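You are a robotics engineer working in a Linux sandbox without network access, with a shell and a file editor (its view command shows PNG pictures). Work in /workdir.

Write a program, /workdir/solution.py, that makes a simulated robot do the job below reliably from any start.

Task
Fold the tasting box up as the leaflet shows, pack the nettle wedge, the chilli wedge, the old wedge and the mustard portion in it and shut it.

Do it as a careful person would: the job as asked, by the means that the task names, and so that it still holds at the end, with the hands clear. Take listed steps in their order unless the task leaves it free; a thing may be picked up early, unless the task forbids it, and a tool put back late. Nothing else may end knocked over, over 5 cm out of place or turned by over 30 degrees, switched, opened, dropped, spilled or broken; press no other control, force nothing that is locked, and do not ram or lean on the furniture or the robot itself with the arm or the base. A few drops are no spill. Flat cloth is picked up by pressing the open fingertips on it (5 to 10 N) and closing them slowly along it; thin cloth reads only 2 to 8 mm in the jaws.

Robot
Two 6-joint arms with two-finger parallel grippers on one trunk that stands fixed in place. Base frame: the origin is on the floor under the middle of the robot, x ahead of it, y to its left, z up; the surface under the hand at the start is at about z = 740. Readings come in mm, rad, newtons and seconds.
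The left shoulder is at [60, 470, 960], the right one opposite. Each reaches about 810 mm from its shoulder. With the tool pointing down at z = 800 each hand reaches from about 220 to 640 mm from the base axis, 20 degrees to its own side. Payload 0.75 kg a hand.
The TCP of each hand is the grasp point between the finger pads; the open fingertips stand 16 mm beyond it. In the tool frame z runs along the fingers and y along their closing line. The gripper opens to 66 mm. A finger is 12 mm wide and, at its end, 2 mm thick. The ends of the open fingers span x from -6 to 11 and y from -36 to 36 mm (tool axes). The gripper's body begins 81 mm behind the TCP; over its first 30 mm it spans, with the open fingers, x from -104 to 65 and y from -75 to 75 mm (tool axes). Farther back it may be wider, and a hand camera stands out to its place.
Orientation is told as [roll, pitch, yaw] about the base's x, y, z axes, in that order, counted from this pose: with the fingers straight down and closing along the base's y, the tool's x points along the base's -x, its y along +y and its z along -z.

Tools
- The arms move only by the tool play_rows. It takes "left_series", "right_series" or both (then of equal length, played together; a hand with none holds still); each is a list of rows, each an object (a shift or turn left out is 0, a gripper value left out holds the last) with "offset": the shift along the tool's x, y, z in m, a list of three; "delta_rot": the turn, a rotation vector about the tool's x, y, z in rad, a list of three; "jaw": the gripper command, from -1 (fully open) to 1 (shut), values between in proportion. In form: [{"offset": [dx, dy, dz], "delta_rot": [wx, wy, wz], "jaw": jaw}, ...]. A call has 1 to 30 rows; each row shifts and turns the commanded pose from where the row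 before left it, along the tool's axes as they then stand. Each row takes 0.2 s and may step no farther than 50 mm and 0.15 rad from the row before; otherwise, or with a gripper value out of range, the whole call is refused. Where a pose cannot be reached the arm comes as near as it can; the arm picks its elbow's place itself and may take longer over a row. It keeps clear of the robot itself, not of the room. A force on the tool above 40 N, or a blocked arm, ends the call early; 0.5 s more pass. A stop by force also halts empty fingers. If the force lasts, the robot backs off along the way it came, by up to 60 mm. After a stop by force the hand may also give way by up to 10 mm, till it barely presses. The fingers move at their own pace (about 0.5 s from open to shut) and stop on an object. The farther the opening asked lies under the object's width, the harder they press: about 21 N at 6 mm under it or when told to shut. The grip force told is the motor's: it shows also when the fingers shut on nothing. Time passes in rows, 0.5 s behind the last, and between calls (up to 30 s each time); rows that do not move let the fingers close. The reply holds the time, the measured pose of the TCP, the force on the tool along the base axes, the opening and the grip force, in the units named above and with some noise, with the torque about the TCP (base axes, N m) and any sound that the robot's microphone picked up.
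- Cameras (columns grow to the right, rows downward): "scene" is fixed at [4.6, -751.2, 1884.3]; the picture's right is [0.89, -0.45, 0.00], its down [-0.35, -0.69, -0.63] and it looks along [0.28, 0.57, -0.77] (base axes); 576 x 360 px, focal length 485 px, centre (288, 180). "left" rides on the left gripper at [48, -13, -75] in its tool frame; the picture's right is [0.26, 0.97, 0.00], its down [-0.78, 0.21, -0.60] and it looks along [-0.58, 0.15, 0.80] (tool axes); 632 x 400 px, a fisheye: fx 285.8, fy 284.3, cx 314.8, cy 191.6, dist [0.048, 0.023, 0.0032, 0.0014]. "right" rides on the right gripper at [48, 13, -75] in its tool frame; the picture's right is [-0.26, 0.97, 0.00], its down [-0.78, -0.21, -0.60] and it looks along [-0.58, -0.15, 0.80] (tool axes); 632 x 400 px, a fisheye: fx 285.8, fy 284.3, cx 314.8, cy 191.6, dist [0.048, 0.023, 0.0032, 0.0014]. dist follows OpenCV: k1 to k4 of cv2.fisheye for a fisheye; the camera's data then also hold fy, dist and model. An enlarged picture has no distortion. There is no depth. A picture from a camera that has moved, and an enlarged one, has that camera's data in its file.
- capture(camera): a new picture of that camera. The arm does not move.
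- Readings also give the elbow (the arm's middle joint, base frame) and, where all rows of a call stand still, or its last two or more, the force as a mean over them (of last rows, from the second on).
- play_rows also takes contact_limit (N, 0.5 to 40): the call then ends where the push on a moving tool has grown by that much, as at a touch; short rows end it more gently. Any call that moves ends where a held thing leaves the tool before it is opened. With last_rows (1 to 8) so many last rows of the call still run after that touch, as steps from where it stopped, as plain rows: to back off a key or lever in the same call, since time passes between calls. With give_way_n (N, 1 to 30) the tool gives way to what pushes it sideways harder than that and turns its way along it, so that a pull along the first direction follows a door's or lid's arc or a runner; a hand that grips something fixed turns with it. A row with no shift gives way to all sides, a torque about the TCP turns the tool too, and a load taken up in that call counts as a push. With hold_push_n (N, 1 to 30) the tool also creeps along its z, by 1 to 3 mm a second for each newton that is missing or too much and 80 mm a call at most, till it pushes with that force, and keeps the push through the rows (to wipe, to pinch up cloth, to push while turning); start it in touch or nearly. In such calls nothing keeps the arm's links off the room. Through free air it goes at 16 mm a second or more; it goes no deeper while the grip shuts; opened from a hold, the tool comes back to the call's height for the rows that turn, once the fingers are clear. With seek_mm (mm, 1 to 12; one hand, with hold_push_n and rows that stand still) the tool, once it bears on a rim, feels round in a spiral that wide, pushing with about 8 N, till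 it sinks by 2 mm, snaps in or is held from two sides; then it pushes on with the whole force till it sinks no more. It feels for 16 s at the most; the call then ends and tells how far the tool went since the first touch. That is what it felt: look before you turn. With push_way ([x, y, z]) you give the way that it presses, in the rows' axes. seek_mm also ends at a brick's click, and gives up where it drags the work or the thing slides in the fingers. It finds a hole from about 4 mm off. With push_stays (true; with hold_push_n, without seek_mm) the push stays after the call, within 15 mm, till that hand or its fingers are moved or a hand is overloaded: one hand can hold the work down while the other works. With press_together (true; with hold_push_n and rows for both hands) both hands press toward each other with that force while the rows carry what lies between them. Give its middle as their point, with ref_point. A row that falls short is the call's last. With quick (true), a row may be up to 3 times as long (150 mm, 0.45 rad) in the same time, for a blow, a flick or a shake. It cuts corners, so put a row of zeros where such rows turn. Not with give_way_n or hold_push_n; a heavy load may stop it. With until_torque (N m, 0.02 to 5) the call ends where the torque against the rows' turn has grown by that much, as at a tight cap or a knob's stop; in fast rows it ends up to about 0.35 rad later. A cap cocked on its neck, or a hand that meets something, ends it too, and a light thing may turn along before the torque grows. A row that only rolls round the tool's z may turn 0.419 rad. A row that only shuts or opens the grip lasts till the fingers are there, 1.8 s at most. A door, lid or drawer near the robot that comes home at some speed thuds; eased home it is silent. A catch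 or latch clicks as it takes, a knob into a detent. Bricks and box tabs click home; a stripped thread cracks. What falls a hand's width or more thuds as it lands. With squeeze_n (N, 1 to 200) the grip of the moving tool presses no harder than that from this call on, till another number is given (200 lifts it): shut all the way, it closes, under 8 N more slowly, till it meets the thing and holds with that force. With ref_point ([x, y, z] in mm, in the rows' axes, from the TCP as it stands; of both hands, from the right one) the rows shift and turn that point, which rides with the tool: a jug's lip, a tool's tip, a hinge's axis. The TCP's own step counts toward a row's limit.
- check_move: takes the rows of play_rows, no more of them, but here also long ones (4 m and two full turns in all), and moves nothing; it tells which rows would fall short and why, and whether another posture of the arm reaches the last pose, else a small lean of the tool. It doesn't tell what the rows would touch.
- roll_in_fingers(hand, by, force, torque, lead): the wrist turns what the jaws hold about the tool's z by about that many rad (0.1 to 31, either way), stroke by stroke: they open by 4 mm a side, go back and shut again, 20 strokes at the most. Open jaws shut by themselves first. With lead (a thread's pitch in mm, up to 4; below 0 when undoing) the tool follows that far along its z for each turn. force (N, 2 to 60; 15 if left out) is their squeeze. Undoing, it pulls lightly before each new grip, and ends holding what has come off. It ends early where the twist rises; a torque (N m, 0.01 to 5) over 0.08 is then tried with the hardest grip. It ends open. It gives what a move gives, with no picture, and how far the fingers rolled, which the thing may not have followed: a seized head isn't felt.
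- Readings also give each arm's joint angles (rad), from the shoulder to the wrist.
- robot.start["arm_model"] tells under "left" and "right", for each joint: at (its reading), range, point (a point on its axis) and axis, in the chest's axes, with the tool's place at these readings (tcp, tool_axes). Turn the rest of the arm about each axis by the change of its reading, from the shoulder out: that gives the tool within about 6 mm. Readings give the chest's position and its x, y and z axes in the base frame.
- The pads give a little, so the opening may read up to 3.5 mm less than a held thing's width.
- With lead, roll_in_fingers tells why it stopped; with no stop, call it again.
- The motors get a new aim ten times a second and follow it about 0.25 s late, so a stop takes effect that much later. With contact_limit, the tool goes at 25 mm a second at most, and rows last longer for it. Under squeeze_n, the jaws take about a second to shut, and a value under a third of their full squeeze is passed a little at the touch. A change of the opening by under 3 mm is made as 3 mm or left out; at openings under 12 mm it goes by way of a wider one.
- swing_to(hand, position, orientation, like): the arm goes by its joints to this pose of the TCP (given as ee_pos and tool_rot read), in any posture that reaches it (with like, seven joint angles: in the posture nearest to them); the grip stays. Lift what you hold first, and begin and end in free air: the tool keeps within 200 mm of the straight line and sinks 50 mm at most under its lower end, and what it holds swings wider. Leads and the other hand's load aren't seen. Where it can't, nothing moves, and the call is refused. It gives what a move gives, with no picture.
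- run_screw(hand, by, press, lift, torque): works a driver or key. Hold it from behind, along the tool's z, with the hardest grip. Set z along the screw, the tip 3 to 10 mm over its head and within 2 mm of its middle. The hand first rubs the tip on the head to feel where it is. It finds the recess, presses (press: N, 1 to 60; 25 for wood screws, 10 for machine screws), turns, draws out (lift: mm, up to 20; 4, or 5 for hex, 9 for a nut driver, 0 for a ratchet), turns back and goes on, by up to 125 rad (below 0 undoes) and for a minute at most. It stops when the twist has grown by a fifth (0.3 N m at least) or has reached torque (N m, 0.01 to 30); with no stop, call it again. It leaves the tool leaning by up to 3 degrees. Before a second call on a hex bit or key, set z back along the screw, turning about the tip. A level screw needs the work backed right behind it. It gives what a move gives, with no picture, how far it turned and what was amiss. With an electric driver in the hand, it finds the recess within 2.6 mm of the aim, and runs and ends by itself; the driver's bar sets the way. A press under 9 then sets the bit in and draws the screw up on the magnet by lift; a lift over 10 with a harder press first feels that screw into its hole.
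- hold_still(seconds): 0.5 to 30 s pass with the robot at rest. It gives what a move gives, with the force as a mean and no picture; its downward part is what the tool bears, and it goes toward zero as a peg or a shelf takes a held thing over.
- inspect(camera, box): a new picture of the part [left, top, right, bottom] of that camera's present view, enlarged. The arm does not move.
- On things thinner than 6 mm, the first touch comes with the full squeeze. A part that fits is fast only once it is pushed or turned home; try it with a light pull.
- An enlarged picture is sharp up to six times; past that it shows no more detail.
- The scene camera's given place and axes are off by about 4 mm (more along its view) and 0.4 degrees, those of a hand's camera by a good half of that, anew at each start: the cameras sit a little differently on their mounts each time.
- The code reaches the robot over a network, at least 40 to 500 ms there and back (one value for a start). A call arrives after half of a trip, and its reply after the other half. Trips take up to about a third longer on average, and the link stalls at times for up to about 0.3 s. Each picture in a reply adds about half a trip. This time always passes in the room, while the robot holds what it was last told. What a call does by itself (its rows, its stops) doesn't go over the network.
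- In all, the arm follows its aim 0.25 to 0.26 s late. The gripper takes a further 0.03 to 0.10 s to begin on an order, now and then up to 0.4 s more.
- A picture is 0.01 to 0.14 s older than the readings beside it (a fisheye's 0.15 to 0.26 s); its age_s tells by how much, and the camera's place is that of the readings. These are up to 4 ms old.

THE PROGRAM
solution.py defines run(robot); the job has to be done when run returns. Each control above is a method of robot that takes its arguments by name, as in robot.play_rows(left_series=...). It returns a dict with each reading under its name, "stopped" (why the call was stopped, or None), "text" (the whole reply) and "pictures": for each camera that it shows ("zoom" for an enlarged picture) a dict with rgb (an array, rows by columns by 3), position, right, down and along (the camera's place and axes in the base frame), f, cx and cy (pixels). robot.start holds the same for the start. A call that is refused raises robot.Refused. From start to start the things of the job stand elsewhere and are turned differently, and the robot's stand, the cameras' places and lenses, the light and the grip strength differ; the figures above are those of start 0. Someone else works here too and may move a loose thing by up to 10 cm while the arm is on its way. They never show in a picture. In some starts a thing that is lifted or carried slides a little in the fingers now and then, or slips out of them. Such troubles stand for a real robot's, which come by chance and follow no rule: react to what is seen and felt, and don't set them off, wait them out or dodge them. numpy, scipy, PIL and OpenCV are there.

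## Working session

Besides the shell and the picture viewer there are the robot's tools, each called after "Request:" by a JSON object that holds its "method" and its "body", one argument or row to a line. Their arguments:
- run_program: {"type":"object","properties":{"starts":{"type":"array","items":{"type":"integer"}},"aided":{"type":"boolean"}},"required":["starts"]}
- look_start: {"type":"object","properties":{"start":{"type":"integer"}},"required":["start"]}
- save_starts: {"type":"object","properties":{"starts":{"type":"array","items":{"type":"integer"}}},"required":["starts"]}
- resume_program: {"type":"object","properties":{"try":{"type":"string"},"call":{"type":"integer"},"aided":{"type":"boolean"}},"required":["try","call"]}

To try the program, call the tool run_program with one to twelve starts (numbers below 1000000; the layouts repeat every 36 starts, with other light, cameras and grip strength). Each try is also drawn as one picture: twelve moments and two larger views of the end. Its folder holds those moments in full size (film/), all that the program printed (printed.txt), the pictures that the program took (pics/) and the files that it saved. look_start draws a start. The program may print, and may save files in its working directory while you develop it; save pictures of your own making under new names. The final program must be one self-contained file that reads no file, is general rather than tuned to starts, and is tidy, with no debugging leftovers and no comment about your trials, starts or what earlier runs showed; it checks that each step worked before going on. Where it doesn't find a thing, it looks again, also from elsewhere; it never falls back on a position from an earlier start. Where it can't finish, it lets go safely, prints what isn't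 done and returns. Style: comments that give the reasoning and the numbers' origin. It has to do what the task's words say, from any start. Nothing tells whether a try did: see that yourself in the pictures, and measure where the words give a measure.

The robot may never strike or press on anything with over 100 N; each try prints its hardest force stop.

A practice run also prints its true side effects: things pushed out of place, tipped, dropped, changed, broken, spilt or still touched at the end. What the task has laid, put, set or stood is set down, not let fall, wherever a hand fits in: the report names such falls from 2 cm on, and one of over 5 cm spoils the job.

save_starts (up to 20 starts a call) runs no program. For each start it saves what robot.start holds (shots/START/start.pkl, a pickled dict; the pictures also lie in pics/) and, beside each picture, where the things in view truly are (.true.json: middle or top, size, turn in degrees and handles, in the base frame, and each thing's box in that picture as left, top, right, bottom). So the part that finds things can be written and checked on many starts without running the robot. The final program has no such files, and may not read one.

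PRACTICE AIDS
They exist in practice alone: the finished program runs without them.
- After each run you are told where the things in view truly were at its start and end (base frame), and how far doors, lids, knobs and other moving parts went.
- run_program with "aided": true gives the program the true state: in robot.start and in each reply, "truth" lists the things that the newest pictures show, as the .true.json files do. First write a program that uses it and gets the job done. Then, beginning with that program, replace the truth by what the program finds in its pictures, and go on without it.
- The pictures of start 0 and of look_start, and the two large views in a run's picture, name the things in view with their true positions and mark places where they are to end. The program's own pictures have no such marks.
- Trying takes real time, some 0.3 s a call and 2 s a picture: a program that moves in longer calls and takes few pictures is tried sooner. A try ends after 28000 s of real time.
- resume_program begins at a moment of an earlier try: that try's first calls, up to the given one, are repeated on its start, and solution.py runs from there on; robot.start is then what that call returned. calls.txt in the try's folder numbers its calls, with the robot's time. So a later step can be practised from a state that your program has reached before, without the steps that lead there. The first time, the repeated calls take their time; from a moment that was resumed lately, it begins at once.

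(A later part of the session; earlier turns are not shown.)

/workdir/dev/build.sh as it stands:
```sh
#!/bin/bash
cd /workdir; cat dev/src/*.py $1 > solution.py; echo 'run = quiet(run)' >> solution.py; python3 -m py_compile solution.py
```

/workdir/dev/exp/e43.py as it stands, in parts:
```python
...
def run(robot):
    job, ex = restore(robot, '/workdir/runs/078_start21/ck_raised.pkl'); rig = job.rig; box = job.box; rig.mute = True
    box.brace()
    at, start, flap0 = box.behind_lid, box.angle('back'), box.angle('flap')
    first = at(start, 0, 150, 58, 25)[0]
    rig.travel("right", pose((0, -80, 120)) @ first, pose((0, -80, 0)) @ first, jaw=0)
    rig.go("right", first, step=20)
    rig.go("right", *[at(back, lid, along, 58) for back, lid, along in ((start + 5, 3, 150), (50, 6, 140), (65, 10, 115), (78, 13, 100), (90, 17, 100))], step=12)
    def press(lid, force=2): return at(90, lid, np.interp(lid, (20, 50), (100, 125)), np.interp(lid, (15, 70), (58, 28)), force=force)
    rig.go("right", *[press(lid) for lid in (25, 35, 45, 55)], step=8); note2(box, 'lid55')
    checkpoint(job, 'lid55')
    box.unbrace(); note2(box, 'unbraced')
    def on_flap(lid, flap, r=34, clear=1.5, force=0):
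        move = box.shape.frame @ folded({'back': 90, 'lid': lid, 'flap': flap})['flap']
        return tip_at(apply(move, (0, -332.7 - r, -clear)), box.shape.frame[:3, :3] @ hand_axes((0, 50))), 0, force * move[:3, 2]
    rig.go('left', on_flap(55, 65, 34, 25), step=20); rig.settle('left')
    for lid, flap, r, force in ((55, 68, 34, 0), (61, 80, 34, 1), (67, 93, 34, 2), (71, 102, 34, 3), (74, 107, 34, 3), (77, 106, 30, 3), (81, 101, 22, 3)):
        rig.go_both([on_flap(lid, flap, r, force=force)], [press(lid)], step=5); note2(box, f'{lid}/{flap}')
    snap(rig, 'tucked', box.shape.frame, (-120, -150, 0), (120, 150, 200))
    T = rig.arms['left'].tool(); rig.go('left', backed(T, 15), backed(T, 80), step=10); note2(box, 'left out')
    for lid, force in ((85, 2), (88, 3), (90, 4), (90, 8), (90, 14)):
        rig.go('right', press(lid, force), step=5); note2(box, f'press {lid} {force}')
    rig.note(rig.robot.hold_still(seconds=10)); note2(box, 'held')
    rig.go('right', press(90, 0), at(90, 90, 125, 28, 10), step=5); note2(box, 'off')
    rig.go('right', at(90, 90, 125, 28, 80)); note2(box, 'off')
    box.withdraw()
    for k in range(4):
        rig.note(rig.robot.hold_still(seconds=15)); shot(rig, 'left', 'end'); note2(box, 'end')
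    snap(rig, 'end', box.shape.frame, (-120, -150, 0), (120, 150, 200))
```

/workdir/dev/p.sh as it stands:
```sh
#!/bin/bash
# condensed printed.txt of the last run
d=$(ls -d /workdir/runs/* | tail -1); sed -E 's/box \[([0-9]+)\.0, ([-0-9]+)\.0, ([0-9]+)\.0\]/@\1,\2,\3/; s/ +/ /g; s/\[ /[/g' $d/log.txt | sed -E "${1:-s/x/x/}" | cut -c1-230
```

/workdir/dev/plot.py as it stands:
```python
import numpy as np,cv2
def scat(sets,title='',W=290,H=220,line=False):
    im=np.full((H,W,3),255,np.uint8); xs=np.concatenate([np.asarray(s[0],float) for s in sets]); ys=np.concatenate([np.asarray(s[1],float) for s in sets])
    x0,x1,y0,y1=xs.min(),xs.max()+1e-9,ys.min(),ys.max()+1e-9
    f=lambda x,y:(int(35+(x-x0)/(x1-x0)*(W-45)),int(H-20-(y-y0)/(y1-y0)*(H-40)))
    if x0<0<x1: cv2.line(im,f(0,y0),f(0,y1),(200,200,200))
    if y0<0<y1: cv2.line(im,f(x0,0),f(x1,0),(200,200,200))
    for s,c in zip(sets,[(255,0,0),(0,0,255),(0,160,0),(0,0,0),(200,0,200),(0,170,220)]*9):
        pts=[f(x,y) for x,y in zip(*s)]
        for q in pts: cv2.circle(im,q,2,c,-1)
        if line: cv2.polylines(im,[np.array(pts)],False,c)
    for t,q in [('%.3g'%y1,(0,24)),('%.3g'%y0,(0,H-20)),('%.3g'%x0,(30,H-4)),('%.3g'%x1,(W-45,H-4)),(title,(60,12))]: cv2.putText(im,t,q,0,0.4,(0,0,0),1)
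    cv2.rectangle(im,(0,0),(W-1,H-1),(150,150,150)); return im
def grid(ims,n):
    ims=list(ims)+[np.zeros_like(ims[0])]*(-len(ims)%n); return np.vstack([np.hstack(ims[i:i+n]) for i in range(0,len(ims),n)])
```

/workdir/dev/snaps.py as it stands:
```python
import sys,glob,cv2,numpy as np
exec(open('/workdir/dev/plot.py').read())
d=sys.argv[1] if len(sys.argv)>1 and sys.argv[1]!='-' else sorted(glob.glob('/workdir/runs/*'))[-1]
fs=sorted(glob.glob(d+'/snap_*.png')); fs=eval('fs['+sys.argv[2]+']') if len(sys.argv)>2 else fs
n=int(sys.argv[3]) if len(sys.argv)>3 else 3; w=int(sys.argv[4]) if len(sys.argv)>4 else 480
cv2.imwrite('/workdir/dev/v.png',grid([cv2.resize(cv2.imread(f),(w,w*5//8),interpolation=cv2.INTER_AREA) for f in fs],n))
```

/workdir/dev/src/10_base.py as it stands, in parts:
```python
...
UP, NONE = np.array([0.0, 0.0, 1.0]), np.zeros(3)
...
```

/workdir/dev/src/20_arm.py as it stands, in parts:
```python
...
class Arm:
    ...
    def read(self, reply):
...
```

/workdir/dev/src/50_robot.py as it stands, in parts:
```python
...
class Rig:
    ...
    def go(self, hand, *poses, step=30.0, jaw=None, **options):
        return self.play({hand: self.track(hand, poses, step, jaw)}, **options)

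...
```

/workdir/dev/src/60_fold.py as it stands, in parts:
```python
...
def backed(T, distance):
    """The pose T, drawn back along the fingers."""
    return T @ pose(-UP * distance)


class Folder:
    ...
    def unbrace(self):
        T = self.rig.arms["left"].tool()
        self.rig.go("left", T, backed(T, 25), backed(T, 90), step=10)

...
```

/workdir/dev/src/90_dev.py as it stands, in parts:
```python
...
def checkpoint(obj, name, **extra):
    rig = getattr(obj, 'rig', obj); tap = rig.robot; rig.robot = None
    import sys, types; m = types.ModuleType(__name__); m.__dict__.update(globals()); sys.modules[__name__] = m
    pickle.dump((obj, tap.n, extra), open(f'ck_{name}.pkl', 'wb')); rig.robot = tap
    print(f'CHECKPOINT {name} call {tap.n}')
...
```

Request:
{"method": "resume_program", "body": {
  "try": "078_start21",
  "call": 811,
  "aided": true
}}

```text
start 21: the program ran to its end; ended at 1783 s after 47 calls; force stops 0; side effects: none; picture: runs/079_start21/film.png
truly, at the start (base frame, mm): tasting box middle [406.0, 74.0, 741.0], turned 153.0 degrees; nettle wedge middle [477.0, 370.0, 752.0], turned 145.0 degrees; tasting box inside top [405.0, 73.0, 743.0], turned 153.0 degrees; chilli wedge middle [322.0, 412.0, 752.0], turned -116.0 degrees; old wedge middle [557.0, -402.0, 752.0], turned 85.0 degrees; mustard portion middle [464.0, -352.0, 752.0], turned 117.0 degrees; tasting box right front ear middle [355.0, 237.0, 741.0], turned to -0.0 degrees (shut 90.0, open 0.0); tasting box right side middle [300.0, 127.0, 741.0], turned to 0.0 degrees (shut 90.0, open 0.0); tasting box front wall middle [461.0, 185.0, 741.0], turned to -0.0 degrees (shut 90.0, open 0.0); tasting box wall top middle [475.0, 211.0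, 741.0], turned to -0.0 degrees (shut 90.0, open 0.0); tasting box inner wall middle [488.0, 238.0, 741.0], turned to -0.0 degrees (shut 90.0, open 0.0); tasting box lid middle [298.0, -141.0, 741.0], turned to 0.0 degrees (shut 90.0, open 0.0); tasting box back wall middle [351.0, -36.0, 741.0], turned to -0.0 degrees (shut 90.0, open 0.0); tasting box right lid wing middle [200.0, -96.0, 741.0], turned to 0.0 degrees (shut 90.0, open 0.0); tasting box right back ear middle [246.0, 18.0, 741.0], turned to 0.0 degrees (shut 90.0, open 0.0); tasting box left lid wing middle [393.0, -193.0, 741.0], turned to 0.0 degrees (shut 90.0, open 0.0)
truly, at the end (base frame, mm): tasting box middle [396.0, 41.0, 741.0], turned -179.0 degrees; nettle wedge middle [437.0, 64.0, 755.0], turned 40.0 degrees; tasting box inside top [396.0, 40.0, 743.0], turned -179.0 degrees; chilli wedge middle [367.0, 77.0, 755.0], turned 140.0 degrees; old wedge middle [432.0, 8.0, 755.0], turned -43.0 degrees; mustard portion middle [357.0, -2.0, 755.0], turned -15.0 degrees; tasting box lid flap middle [398.0, -29.0, 976.0], turned to 25.1 degrees (shut 90.0, open 0.0); tasting box lid middle [398.0, -66.0, 870.0], turned to 55.4 degrees (shut 90.0, open 0.0); tasting box right lid wing middle [312.0, -47.0, 868.0], turned to 91.8 degrees (shut 90.0, open 0.0); tasting box wall top middle [395.0, 135.0, 795.0], turned to 88.0 degrees (shut 90.0, open 0.0); tasting box left lid wing middle [486.0, -44.0, 868.0], turned to 88.1 degrees (shut 90.0, open 0.0); tasting box front wall middle [395.0, 138.0, 768.0], turned to 89.5 degrees (shut 90.0, open 0.0); tasting box right side middle [305.0, 40.0, 768.0], turned to 89.3 degrees (shut 90.0, open 0.0); tasting box back wall middle [399.0, -73.0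, 762.0], turned to 49.4 degrees (shut 90.0, open 0.0); tasting box right back ear middle [336.0, -54.0, 768.0], turned to 88.4 degrees (shut 90.0, open 0.0); tasting box left side middle [488.0, 43.0, 768.0], turned to 90.0 degrees (shut 90.0, open 0.0)
truly, parts that move: tasting box right front ear turns from 90 (shut) to 0 (open) degrees: -0 at the start, -47.2 to 152.1 on the way, 89.6 at the end; tasting box right side turns from 90 (shut) to 0 (open) degrees: 0 at the start, 0 to 151.5 on the way, 89.3 at the end; tasting box front wall turns from 90 (shut) to 0 (open) degrees: -0 at the start, -0 to 90.5 on the way, 89.5 at the end; tasting box wall top turns from 90 (shut) to 0 (open) degrees: -0 at the start, -1.1 to 97.5 on the way, 88 at the end; tasting box inner wall turns from 90 (shut) to 0 (open) degrees: -0 at the start, -1 to 99.3 on the way, 91.2 at the end; tasting box lid turns from 90 (shut) to 0 (open) degrees: 0 at the start, -1.4 to 91.4 on the way, 55.4 at the end; tasting box back wall turns from 90 (shut) to 0 (open) degrees: -0 at the start, -0.3 to 90.5 on the way, 49.4 at the end; tasting box right lid wing turns from 90 (shut) to 0 (open) degrees: 0 at the start, 0 to 157.1 on the way, 91.8 at the end
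end L [ 86.9 237.1] [ 1.4 -5.9] R [-194.3  230.6] [ 2.2 -3. ] box [396.0, 41.0] 0 FL=25 LID=55 BW=87?
```

```bash
cd /workdir; dev/p.sh 'p' | uniq | cut -c1-170; python3 dev/snaps.py - 0:6 3 500
```

```text
 brace: in(-10.1,50.8) out(3.5,37.5) g2 F[-0. 0. -6.5] FL=67
lid55 L [103.4 31.3] [1.5 -0.7] R [4.9 130.3] [1.1 -2.5] box [384.0, 13.0] 1 FL=67 LID=52 BW=90?
CHECKPOINT lid55 call 822
unbraced L [168. 90.2] [1.7 6.9] R [8.2 132.4] [-1.5 -2.6] box [383.0, 82.0] 6 FL=67? LID=49 BW=90
 call 824 play_rows [] stopped in row 5 (left hand): the held thing left the tool; the commanded pose is now the measured one
55/68 L [85.3 140.1] [0.7 2.7] R [3.6 130. ] [2.2 -2.9] box [399.0, 51.0] 0 FL=89 LID=56 BW=77
61/80 L [87.7 119. ] [-0.4 -0.6] R [13.1 124.1] [2.5 -5.9] box [399.0, 52.0] 0 FL=104 LID=58 BW=80
67/93 L [85.1 94. ] [1.3 1.8] R [21.5 113.1] [-0.6 -4.8] box [398.0, 50.0] 0 FL=121 LID=63 BW=83
71/102 L [81. 78.6] [2.5 4.1] R [24.9 104.2] [-0.8 -4.5] box [397.0, 47.0] 0 FL=131 LID=67 BW=83?
74/107 L [77.8 69.3] [4.3 5.2] R [28.3 97.4] [-3.5 -2.9] box [397.0, 47.0] 0 FL=139 LID=71 BW=83?
77/106 L [80. 63.6] [4.5 6. ] R [30. 94.3] [-0.7 -6. ] box [398.0, 46.0] 0 FL=138 LID=72 BW=83?
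81/101 L [85.9 57.8] [0.2 4.2] R [33. 89.4] [0.4 -8.6] box [398.0, 46.0] 0 FL=135 LID=74 BW=83?
left out L [143.6 109.8] [3.8 1.6] R [31.9 81.5] [-4.7 -1.7] box [398.0, 46.0] 0 FL=79 LID=79 BW=86
press 85 2 L [143.9 109.7] [3.1 1.2] R [32.5 73.2] [-3.7 -2.5] box [398.0, 46.0] 0 FL=68 LID=83 BW=87
press 88 3 L [144. 109.7] [2.8 1. ] R [33.5 68.3] [-2.6 -5. ] box [398.0, 46.0] 0 FL=59 LID=85 BW=88
press 90 4 L [144. 109.6] [2.9 1.2] R [33.3 64.6] [-1.3 -7.2] box [398.0, 46.0] 0 FL=46 LID=88 BW=87
press 90 8 L [144.1 109.6] [2.7 1. ] R [33.1 62.1] [-2.8 -8.9] box [398.0, 46.0] 0 FL=35 LID=89 BW=87
press 90 14 L [144.2 109.6] [2.5 0.9] R [31.3 59.6] [-1.5 -14.4] box [397.0, 44.0] 0 FL=15 LID=91 BW=87
held L [144.9 110.3] [0.8 -0.7] R [30.7 57.9] [-1.8 -13.4] box [397.0, 43.0] 0 FL=3 LID=91 BW=88
off L [145. 110.4] [0.6 -0.9] R [31.7 69.6] [-1.6 -1.1] box [397.0, 43.0] 0 FL=25 LID=85 BW=87
off L [145. 110.5] [0.5 -1.1] R [30.9 136.9] [-1.6 0.1] box [397.0, 43.0] 0 FL=28 LID=75 BW=87?
end L [88.1 232.3] [2.9 -1.8] R [-193.2 228.7] [0.7 -0.7] box [396.0, 41.0] 0 FL=25 LID=55 BW=87?
end L [87.5 234.6] [1.6 -4.1] R [-193.7 229.5] [1.3 -1.7] box [396.0, 41.0] 0 FL=25 LID=55 BW=87?
end L [86.9 236.3] [1.7 -5.2] R [-194.1 230.1] [1.8 -2.4] box [396.0, 41.0] 0 FL=25 LID=55 BW=87?
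end L [86.9 237.1] [1.4 -5.9] R [-194.3 230.6] [2.2 -3. ] box [396.0, 41.0] 0 FL=25 LID=55 BW=87?
```

View /workdir/dev/v.png

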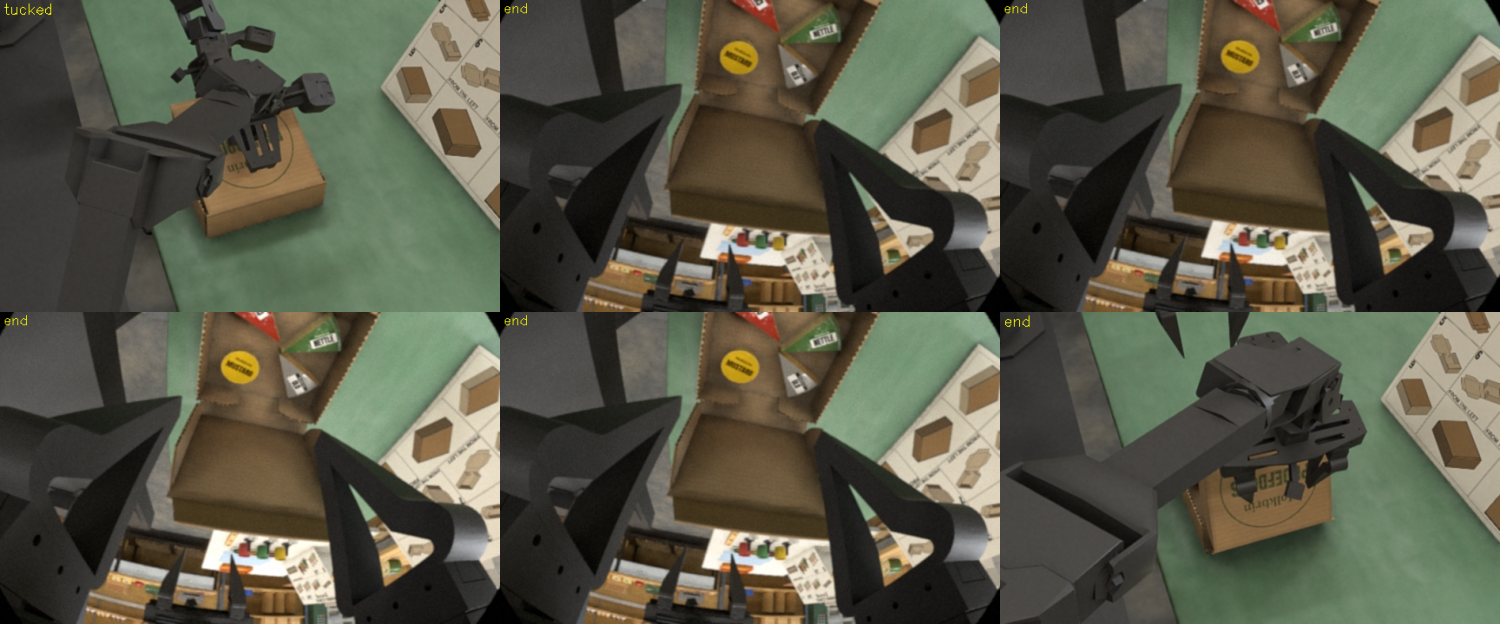

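```bash
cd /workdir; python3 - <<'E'
p='dev/src/60_fold.py'; s=open(p).read()
s=s.replace('''        self.rig.go("left", T, backed(T, 25), backed(T, 90), step=10)''','''        self.rig.go("left", *[(T, 38, NONE)] * 4, backed(T, 25), backed(T, 90), step=10)''')
open(p,'w').write(s)
p='dev/exp/e43.py'; s=open(p).read()
s=s.replace("(71, 102, 34, 3), (74, 107, 34, 3), (77, 106, 30, 3), (81, 101, 22, 3)","(71, 104, 34, 3), (74, 110, 34, 3), (78, 110, 28, 3), (83, 106, 16, 3)")
s=s.replace("    checkpoint(job, 'lid55')\n","")
open(p,'w').write(s)
E
dev/build.sh dev/exp/e43.py
```

```text
(no output)
```

Request:
{"method": "resume_program", "body": {
  "try": "078_start21",
  "call": 811,
  "aided": true
}}

```text
start 21: the program ran to its end; ended at 1773 s after 37 calls; force stops 0; side effects: none; picture: runs/080_start21/film.png
truly, at the start (base frame, mm): tasting box middle [406.0, 74.0, 741.0], turned 153.0 degrees; nettle wedge middle [477.0, 370.0, 752.0], turned 145.0 degrees; tasting box inside top [405.0, 73.0, 743.0], turned 153.0 degrees; chilli wedge middle [322.0, 412.0, 752.0], turned -116.0 degrees; old wedge middle [557.0, -402.0, 752.0], turned 85.0 degrees; mustard portion middle [464.0, -352.0, 752.0], turned 117.0 degrees; tasting box right front ear middle [355.0, 237.0, 741.0], turned to -0.0 degrees (shut 90.0, open 0.0); tasting box right side middle [300.0, 127.0, 741.0], turned to 0.0 degrees (shut 90.0, open 0.0); tasting box front wall middle [461.0, 185.0, 741.0], turned to -0.0 degrees (shut 90.0, open 0.0); tasting box wall top middle [475.0, 211.0, 741.0], turned to -0.0 degrees (shut 90.0, open 0.0); tasting box inner wall middle [488.0, 238.0, 741.0], turned to -0.0 degrees (shut 90.0, open 0.0); tasting box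 lid middle [298.0, -141.0, 741.0], turned to 0.0 degrees (shut 90.0, open 0.0); tasting box back wall middle [351.0, -36.0, 741.0], turned to -0.0 degrees (shut 90.0, open 0.0); tasting box right lid wing middle [200.0, -96.0, 741.0], turned to 0.0 degrees (shut 90.0, open 0.0); tasting box right back ear middle [246.0, 18.0, 741.0], turned to 0.0 degrees (shut 90.0, open 0.0); tasting box left lid wing middle [393.0, -193.0, 741.0], turned to 0.0 degrees (shut 90.0, open 0.0)
truly, at the end (base frame, mm): tasting box inside top [384.0, 5.0, 743.0], turned -180.0 degrees; tasting box wall top middle [384.0, 100.0, 794.0], turned to 91.8 degrees (shut 90.0, open 0.0); tasting box lid middle [384.0, -1.0, 791.0], turned to 94.3 degrees (shut 90.0, open 0.0); tasting box inner wall middle [384.0, 96.0, 768.0], turned to 87.4 degrees (shut 90.0, open 0.0); tasting box front wall middle [384.0, 103.0, 768.0], turned to 89.5 degrees (shut 90.0, open 0.0); tasting box lid flap middle [384.0, 91.0, 766.0], turned to 85.5 degrees (shut 90.0, open 0.0); tasting box back wall middle [384.0, -91.0, 768.0], turned to 87.8 degrees (shut 90.0, open 0.0); tasting box right lid wing middle [298.0, 2.0, 770.0], turned to 93.3 degrees (shut 90.0, open 0.0); tasting box right side middle [292.0, 6.0, 768.0], turned to 89.6 degrees (shut 90.0, open 0.0); tasting box left side middle [476.0, 6.0, 768.0], turned to 89.8 degrees (shut 90.0, open 0.0)
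truly, parts that move: tasting box right front ear turns from 90 (shut) to 0 (open) degrees: -0 at the start, -0 to -0 on the way, -0 at the end; tasting box right side turns from 90 (shut) to 0 (open) degrees: 0 at the start, 0 to 89.6 on the way, 89.6 at the end; tasting box front wall turns from 90 (shut) to 0 (open) degrees: -0 at the start, -0 to 89.5 on the way, 89.5 at the end; tasting box wall top turns from 90 (shut) to 0 (open) degrees: -0 at the start, -0 to 91.9 on the way, 91.8 at the end; tasting box inner wall turns from 90 (shut) to 0 (open) degrees: -0 at the start, -0 to 89.9 on the way, 87.4 at the end; tasting box lid turns from 90 (shut) to 0 (open) degrees: 0 at the start, -1.4 to 94.3 on the way, 94.3 at the end; tasting box back wall turns from 90 (shut) to 0 (open) degrees: -0 at the start, -0 to 90.5 on the way, 87.8 at the end; tasting box right lid wing turns from 90 (shut) to 0 (open) degrees: 0 at the start, 0 to 93.6 on the way, 93.3 at the end
end L [ 88.9 237.8] [ 0.6 -6.3] R [-196.6  231.4] [ 5.2 -5.2] box [384.0, 6.0] 0 FL=86 LID=94 BW=88
```

```bash
cd /workdir; dev/p.sh 'p' | uniq | cut -c1-170; python3 dev/snaps.py - 0:6 3 500
```

```text
 brace: in(-10.3,50.9) out(3.4,37.7) g3 F[-0.8 -0.9 -7.3] fBE=94 FL=67
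lid55 L [100.7 37.4] [-2.4 -7.4] R [5.1 128.9] [-0.6 -0.9] box [384.0, 9.0] 3 FL=67 LID=54 BW=90
unbraced L [170.1 95.2] [1.9 0.9] R [5.9 129.2] [-1.5 -0.7] box [384.0, 13.0] 0 FL=67 LID=53 BW=90
55/68 L [84.3 145.1] [-2.4 -2.3] R [6.4 129.2] [-2.3 -0.3] box [384.0, 13.0] 0 FL=73 LID=53 BW=90
61/80 L [85.7 121.2] [0. -1.9] R [13.3 118.1] [-0.2 -1.6] box [384.0, 13.0] 0 FL=85 LID=60 BW=90
67/93 L [83.7 95.9] [1.4 0.4] R [18.5 106.4] [0.6 -2.1] box [384.0, 13.0] 0 FL=101 LID=67 BW=89
71/104 L [79.6 81.4] [-0.2 0.4] R [21.8 98.3] [-0.8 -1.4] box [384.0, 13.0] 0 FL=108 LID=74 BW=86
74/110 L [77.2 72.2] [-1.4 -0.2] R [22.7 92.6] [1.4 -2.9] box [384.0, 10.0] 0 FL=110 LID=77 BW=86
78/110 L [79.7 67. ] [-0.6 0.2] R [25.5 85.1] [1. -3.3] box [384.0, 10.0] 0 FL=109 LID=80 BW=86
83/106 L [83.8 64. ] [-3.5 -2.5] R [26.5 73.9] [2. -3.6] box [384.0, 7.0] 0 FL=93 LID=85 BW=87
left out L [143.4 115. ] [3. 1.6] R [27. 73.9] [1.2 -3.2] box [384.0, 7.0] 0 FL=92 LID=85 BW=87
press 85 2 L [143.7 114.8] [2.3 1.3] R [27.9 69.9] [0.5 -3. ] box [384.0, 7.0] 0 FL=91 LID=87 BW=87
press 88 3 L [143.8 114.8] [2.1 1.1] R [29. 62.1] [-1.8 -2. ] box [384.0, 7.0] 0 FL=89 LID=90 BW=88
press 90 4 L [143.9 114.8] [1.8 0.9] R [28.9 56.4] [-1.8 -2.5] box [384.0, 7.0] 0 FL=87 LID=92 BW=88
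press 90 8 L [144. 114.9] [1.5 0.6] R [27.4 52.5] [-2.5 -3.9] box [384.0, 7.0] 0 FL=86 LID=94 BW=88
press 90 14 L [144.1 114.9] [1.3 0.6] R [26.6 52. ] [-1.5 -10.3] box [384.0, 6.0] 0 FL=85 LID=94 BW=88
held L [144.9 115.5] [-0.8 -1.2] R [26.6 51.9] [-1.6 -10.2] box [384.0, 6.0] 0 FL=85 LID=94 BW=88
off L [145. 115.6] [-1. -1.4] R [30.2 70.3] [0.8 -2.8] box [384.0, 6.0] 0 FL=86 LID=94 BW=88
off L [145.1 115.7] [-1.2 -1.7] R [31. 137.9] [-3.4 0.5] box [384.0, 6.0] 0 FL=86 LID=94 BW=88
end L [90.1 232.9] [1.5 -2.7] R [-195.4 229. ] [3.2 -2.2] box [384.0, 6.0] 0 FL=86 LID=94 BW=88
end L [89.4 235.5] [1.2 -4.6] R [-195.8 229.8] [3.8 -3.2] box [384.0, 6.0] 0 FL=86 LID=94 BW=88
end L [89.1 236.8] [0.7 -5.6] R [-196.4 230.8] [4.9 -4.6] box [384.0, 6.0] 0 FL=86 LID=94 BW=88
end L [88.9 237.8] [0.6 -6.3] R [-196.6 231.4] [5.2 -5.2] box [384.0, 6.0] 0 FL=86 LID=94 BW=88
```

View /workdir/dev/v.png

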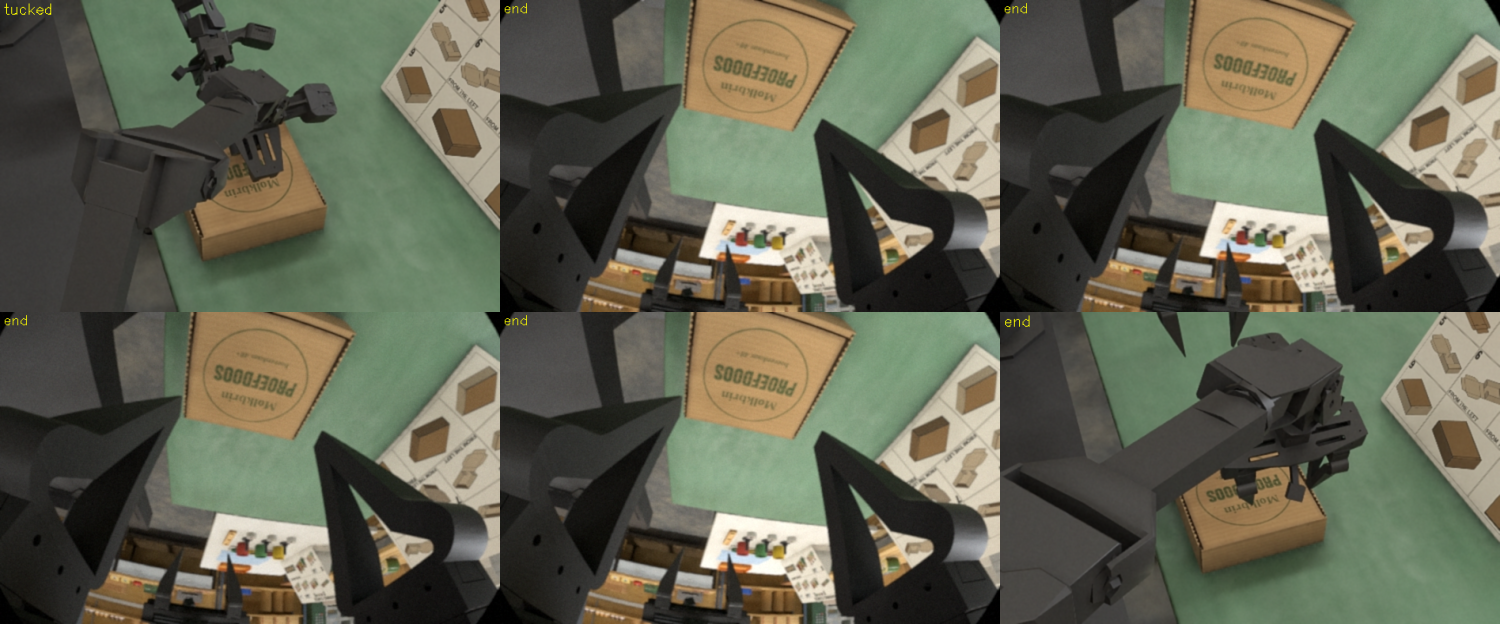

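```bash
cd /workdir
cat dev/src/40_blank.py; grep -n -B3 -A6 'click' runs/078_start0/log.txt | cut -c1-150
```

```text
# ---------------------------------------------------------------------------------------------
# Fitting the box to pictures, and calibrating the arms and cameras on the flat blank
# ---------------------------------------------------------------------------------------------

def first_hit(moves, eye, points):
    """How far the rays from the eye through the points go before they meet card; else inf."""
    rays = unit(points - eye)
    nearest = np.full(len(rays), np.inf)
    for name, move in moves.items():
        panel, start, way = PANELS[name], apply(inverse(move), eye), rays @ move[:3, :3]
        reach = (CARD / 2 - start[2]) / (way[:, 2] + 1e-9)
        inside = ((start + way * reach[:, None]) @ panel.outward.T < panel.bounds + 0.1).all(1)
        nearest = np.where(inside & (reach > 0), np.minimum(nearest, reach), nearest)
    return nearest


class Contours:
    """The points of the panels' edges that a view should show, and the borders found near them."""

    def __init__(self, view, shape, names=PANELS):
        self.view, moves, eye = view, shape.moves(), view.T[:3, 3]
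        parts = []
        for name in names:
            panel, R = PANELS[name], moves[name][:3, :3]
            middle, out = apply(moves[name], panel.rim), panel.rim_out @ R.T
            along = np.cross(R[:, 2], out)
            across = unit(np.cross(middle - eye, along))
            across *= np.sign((across * out).sum(1))[:, None]
            # Of the card's two faces, the one that lies farther out in the picture makes the contour.
            local = panel.rim + np.sign(across @ R[:, 2])[:, None] * UP * CARD / 2
            parts.append((np.full(len(local), name), local, apply(moves[name], local), along, across,
                          (across * out).sum(1) < 0.12))
        owner, local, X, along, across, edge_on = (np.concatenate(part) for part in zip(*parts))
        depth = np.linalg.norm(X - eye, axis=1)
        behind = np.minimum(*(first_hit(moves, eye, X + d * across) for d in (1, 5))) - depth
        shows = (first_hit(moves, eye, X - 2.5 * across) > depth - 10) & (behind > 18)
        shows &= ~(edge_on & np.isfinite(behind))
        self.owner, self.local, self.on_card = owner[shows], local[shows], np.isfinite(behind[shows])
        X, along, across = X[shows], along[shows], across[shows]
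        self.px, self.unhidden = view.project(X), view.unhidden(X)
        self.tangent = view.project(X + along) - self.px
        self.normal = unit(self.tangent[:, ::-1] * (-1, 1))
        self.normal *= np.sign((self.normal * (view.project(X + across) - self.px)).sum(1))[:, None]

    def borders(self, steps):
        """How sharp a border there is at each step (half pixels) outward from each point.

        Against the table the card shows by its colour; against other card an upright panel
        shows by its shade. Means along the edge smooth out the flutes, 8 mm apart.
        """
        view = self.view
        px = (self.px[:, None, None] + self.normal[:, None, None] * steps[:, None, None]
              + self.tangent[:, None, None] * vec(-2.7, 0, 2.7)[:, None])
        card, green, light = (np.nan_to_num(view.sample(image, px).mean(2))
                              for image in (view.card, view.green, view.light))
        inner, outer = np.s_[:, :-12], np.s_[:, 12:]
        # Grey beyond the card is the floor past the table's edge, unless it is the robot.
        against_table = (card[:, 4:-8] - card[:, 8:-4]) * (
            (green[outer] > 0.65) | (self.unhidden[:, None] & (card[outer] < 0.4) & (light[outer] > 0)))
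        against_card = (light[:, 8:-4] - light[:, 4:-8]) * 2 * (card[outer] > 0.65) * (
            light[outer] - light[inner] > 0.1)
        return np.where(self.on_card[:, None], against_card, against_table) * (card[inner] > 0.65)

    def match(self, reach):
        """Move the pixels onto the borders within so many pixels; drop the points without one."""
        steps = np.arange(-reach - 3, reach + 3.01, 0.5)
        sharp = self.borders(steps)
        rows, best = np.arange(len(sharp)), sharp.argmax(1)
        found = (sharp[rows, best] > 0.15) & (best > 0) & (best < sharp.shape[1] - 1)
        best = np.clip(best, 1, sharp.shape[1] - 2)
        a, b, c = (sharp[rows, best + k] for k in (-1, 0, 1))
        shift = steps[best + 6] + 0.5 * np.clip(0.5 * (a - c) / (a - 2 * b + c - 1e-9), -1, 1)
        self.px = self.px + self.normal * shift[:, None]
        for key in ("owner", "local", "on_card", "px", "normal"):
            setattr(self, key, getattr(self, key)[found])
        self.names, self.index = np.unique(self.owner, return_inverse=True)
        return self

    def misfit(self, moves, T=None):
        """How far (pixels) the model's points lie from the borders found."""
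        M = np.reshape([moves[name] for name in self.names], (-1, 4, 4))[self.index]
        X = np.einsum("nij,nj->ni", M[:, :3, :3], self.local) + M[:, :3, 3]
        # A border of shade may lie on either side of the cut edge, so it counts for less.
        return ((self.view.project(X, T) - self.px) * self.normal).sum(1) / (1 + 1.5 * self.on_card)


def robust_fit(residuals, x, prior, spread, scale, rounds=4):
    """Gauss-Newton with Cauchy weights of the given scale, and a prior on every parameter."""
    x = np.array(x, float)
    for _ in range(rounds):
        r = residuals(x)
        J = np.stack([(residuals(x + d) - r) / 1e-3 for d in np.eye(len(x)) * 1e-3], 1)
        w = 1 / (1 + (r / scale) ** 2) / scale ** 2
        H = J.T @ (J * w[:, None]) + np.diag(1 / spread ** 2)
        x -= np.linalg.solve(H, J.T @ (w * r) + (x - prior) / spread ** 2)
    return x, np.linalg.inv(H)


def search(view, shape, turns):
    """Rough place of the box in a wide view: card inside its outline and table around it."""
    x, y, card = view.on_table(view.card)
    evidence = ((card > 0.65) * 1.0 - (view.on_table(view.green)[2] > 0.65)).astype(np.float32)
    ray = shape.frame[:3, 3] - view.T[:3, 3]
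    best = (-np.inf, None)
    for yaw in shape.place[2] + rad(np.arange(-turns, turns + 1, 2)):
        mask = np.zeros((221, 221), np.uint8)
        for name, move in Shape((0, 0, yaw), shape.angles).moves().items():
            corners = apply(move, PANELS[name].corners)
            shadow = corners - np.outer((corners[:, 2] - TABLE) / ray[2], ray)
            cv2.fillPoly(mask, [np.round(shadow[:, 1::-1] / 4 + 110).astype(np.int32)], 1)
        kernel = (2.0 * mask - cv2.dilate(mask, np.ones((13, 13), np.uint8))).astype(np.float32)
        score = cv2.filter2D(evidence, -1, kernel, borderType=cv2.BORDER_CONSTANT) / mask.sum()
        at = np.unravel_index(score.argmax(), score.shape)
        if score[at] > best[0]:
            best = (score[at], Shape((x[at], y[at], yaw), shape.angles))
    return best


def evidence(view, shape, names):
    """How much speaks for some panels being where the shape has them: the card that they alone
    account for (in patches of 16 pixels), less the background that they would hide, and the points of
    their edges that lie on a border of shade."""
    moves, eye = shape.moves(), view.T[:3, 3]
    others = {name: move for name, move in moves.items() if name not in names}
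    total = 0.0
    for name in names:
        X = apply(moves[name], PANELS[name].face)
        X = X[np.isinf(first_hit(others, eye, X))]
        px = view.project(X)
        area = np.abs(np.linalg.det(np.stack([view.project(X + 3 * moves[name][:3, k]) - px for k in (0, 1)], 1)))
        card = view.sample(view.card, px)
        bare = (view.sample(view.green, px) > 0.65) | (view.unhidden(X) & (card < 0.4))
        total += area / 16 @ ((card > 0.65) * 1.0 - bare)
    contours = Contours(view, shape, names)
    sharp = contours.borders(np.arange(-4.5, 4.6, 0.5)).max(1, initial=0)[contours.on_card]
    return total + (np.clip(sharp / 0.3, 0, 1) - 0.2).sum()


def with_children(name):
    return [name] + [child for other, panel in PANELS.items() if panel.parent == name
                     for child in with_children(other)]


def refine(views, shape, spreads, reaches, names=PANELS):
    """Fit the place and the angles in `spreads`, which tells how far off each may be."""
    free = list(spreads)
    x = prior = shape.values(free)
    for reach in reaches:
        seen = [Contours(view, shape.with_values(free, x), names).match(reach) for view in views]

        def residuals(x):
            moves = shape.with_values(free, x).moves()
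            return np.concatenate([contours.misfit(moves) for contours in seen])

        x, cover = robust_fit(residuals, x, prior, vec(20, 20, 5, *spreads.values()),
                              max(0.5, reach / 6), rounds=3)
    shape = shape.with_values(free, x)
    shape.doubt = dict(zip(["x", "y", "yaw"] + free, np.sqrt(np.diag(cover))))
    shape.support = int((np.abs(residuals(x)) < 1).sum())
    return shape


def fit_shape(views, shape, ranges, fixed=()):
    """Fit the box to views. `ranges` gives the lowest and highest angle of the creases just worked."""
    unknown = {child for name in ranges for child in with_children(name)}
    loose = [name for name in {**shape.angles, **ranges} if name not in fixed]
    shape = refine(views, shape, {name: 2.0 for name in loose if name not in unknown}, (24, 12, 6, 3),
                   [name for name in PANELS if name not in unknown])
    # A second round, because an ear is only found once its side is, and helps to find the side.
    for _ in range(1 + (len(ranges) > 1)):
        for name, (low, high) in ranges.items():
            def score(angle):
                trial = Shape(shape.place, {**shape.angles, name: angle})
                return sum(evidence(view, trial, with_children(name)) for view in views)

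            shape.angles[name] = max(np.arange(low, high + 1, 3.0), key=score)
    return refine(views, shape, dict.fromkeys(loose, 4.0), (5, 3, 3))


def lock_on(view, blank):
    """Match the flat blank in a view whose camera may be 20 mm and 6 degrees off its given pose."""
    given, centre = view.T, apply(view.T, (0, 0, 90))     # the errors turn about the fingertips
    x, moves = np.zeros(6), blank.moves()
    for reach in (45, 30, 16, 8, 4, 3):
        view.T = small(x, centre) @ given
        contours = Contours(view, blank).match(reach)
        view.T = given
        if len(contours.px) < 30:
            return None

        def residuals(x):
            return contours.misfit(moves, small(x, centre) @ given)

        x, _ = robust_fit(residuals, x, np.zeros(6), vec(4, 4, 4, 1.5, 1.5, 1.5), max(0.5, reach / 6))
    return contours if np.median(np.abs(residuals(x))) < 0.5 else None


# Spreads of the errors, from the task sheet: joint offsets (degrees), then the arm's foot, the
# hand camera and the scene camera (mm and degrees).
ARM_SPREAD = vec(1, 1, 1, 3, 3, 3, 6, 6, 6, 0.5, 0.5, 0.5, 2.5, 2.5, 5, 0.3, 0.3, 0.3)
SCENE_SPREAD = vec(4, 4, 8, 0.4, 0.4, 0.4)


def adjust(arms, shots, scene, place):
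    """Fit all errors and the blank's place to matched outlines.

    `shots` are (hand or None for the scene camera, joints, matched contours). Gives the median
    misfit of each shot in pixels, the scene camera's pose and the blank's place.
    """
    def unpack(x):
        errors = {"left": x[:18], "right": x[18:36]}
        cameras = [arms[h].camera(q, errors[h]) if h else scene @ small(x[36:42])
                   for h, q, _ in shots]
        return errors, cameras, dict.fromkeys(PANELS, flat(x[42], x[43], rad(x[44])))

    def misfits(x):
        _, cameras, moves = unpack(x)
        return [contours.misfit(moves, T) for T, (_, _, contours) in zip(cameras, shots)]

    prior = np.r_[np.zeros(42), place[:2], deg(place[2])]
    # Neighbouring outline points share their errors, so the priors get the weight of ten.
    spread = np.r_[ARM_SPREAD, ARM_SPREAD, SCENE_SPREAD, 50, 50, 10] / 3
    x = prior.copy()
    for scale in (20, 5, 1.5, 0.6, 0.5):
        x, _ = robust_fit(lambda x: np.concatenate(misfits(x)), x, prior, spread, scale, rounds=2)
    for hand, error in unpack(x)[0].items():
        arms[hand].error = error
    return ([np.median(np.abs(r)) for r in misfits(x)], scene @ small(x[36:42]),
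            vec(x[42], x[43], rad(x[44])))
64-  w10: in(-13.6,12.5) out(0.2,12.3) g18 F[ 1.  -0.8 -0.8] nFE=90 nBE=91 FW=89 WT=72 IW=102
65-  pull 0: in(-8.6,12.7) out(-0.1,12.7) g20 F[-2.7 -3.1 -6.2] nFE=90 nBE=91 FW=90 WT=71 IW=109
66-  pinch: in(-8.5,12.7) out(-0.0,12.7) g20 F[-2.  -2.8 -5.7] nFE=90 nBE=91 FW=90 WT=71 IW=109
67:   call 401 play_rows ['heard: click, click'] None
68-  home 30: in(-8.4,10.7) out(0.1,10.7) g21 F[  1.2   1.2 -26.8] nFE=90 nBE=91 FW=90 WT=81 IW=100
69-  top 0: in(-4.0,57.5) out(-3.7,57.5) g0 F[-2.  -1.8 -3.2] nFE=90 nBE=91 FW=90 WT=81 IW=98
70-  top 8: in(-4.5,57.3) out(-4.3,57.3) g0 F[ -0.9  -1.  -10.1] nFE=90 nBE=91 FW=90 WT=82 IW=98
71-  top 16: in(-4.7,56.1) out(-4.5,56.1) g0 F[ -0.2  -0.3 -16.3] nFE=90 nBE=91 FW=90 WT=90 IW=90
72-  top 24: in(-4.7,56.0) out(-4.5,56.0) g0 F[ -0.1  -0.2 -24.1] nFE=90 nBE=91 FW=90 WT=90 IW=89
73-SEE 415 [398.9  70.1   0.8] n463 fS=91(90) fBE=96(95) nS=89(90) nBE=95(91) FW=91(90) box [399.0, 66.0, 742.0] 1 t0 nS
```

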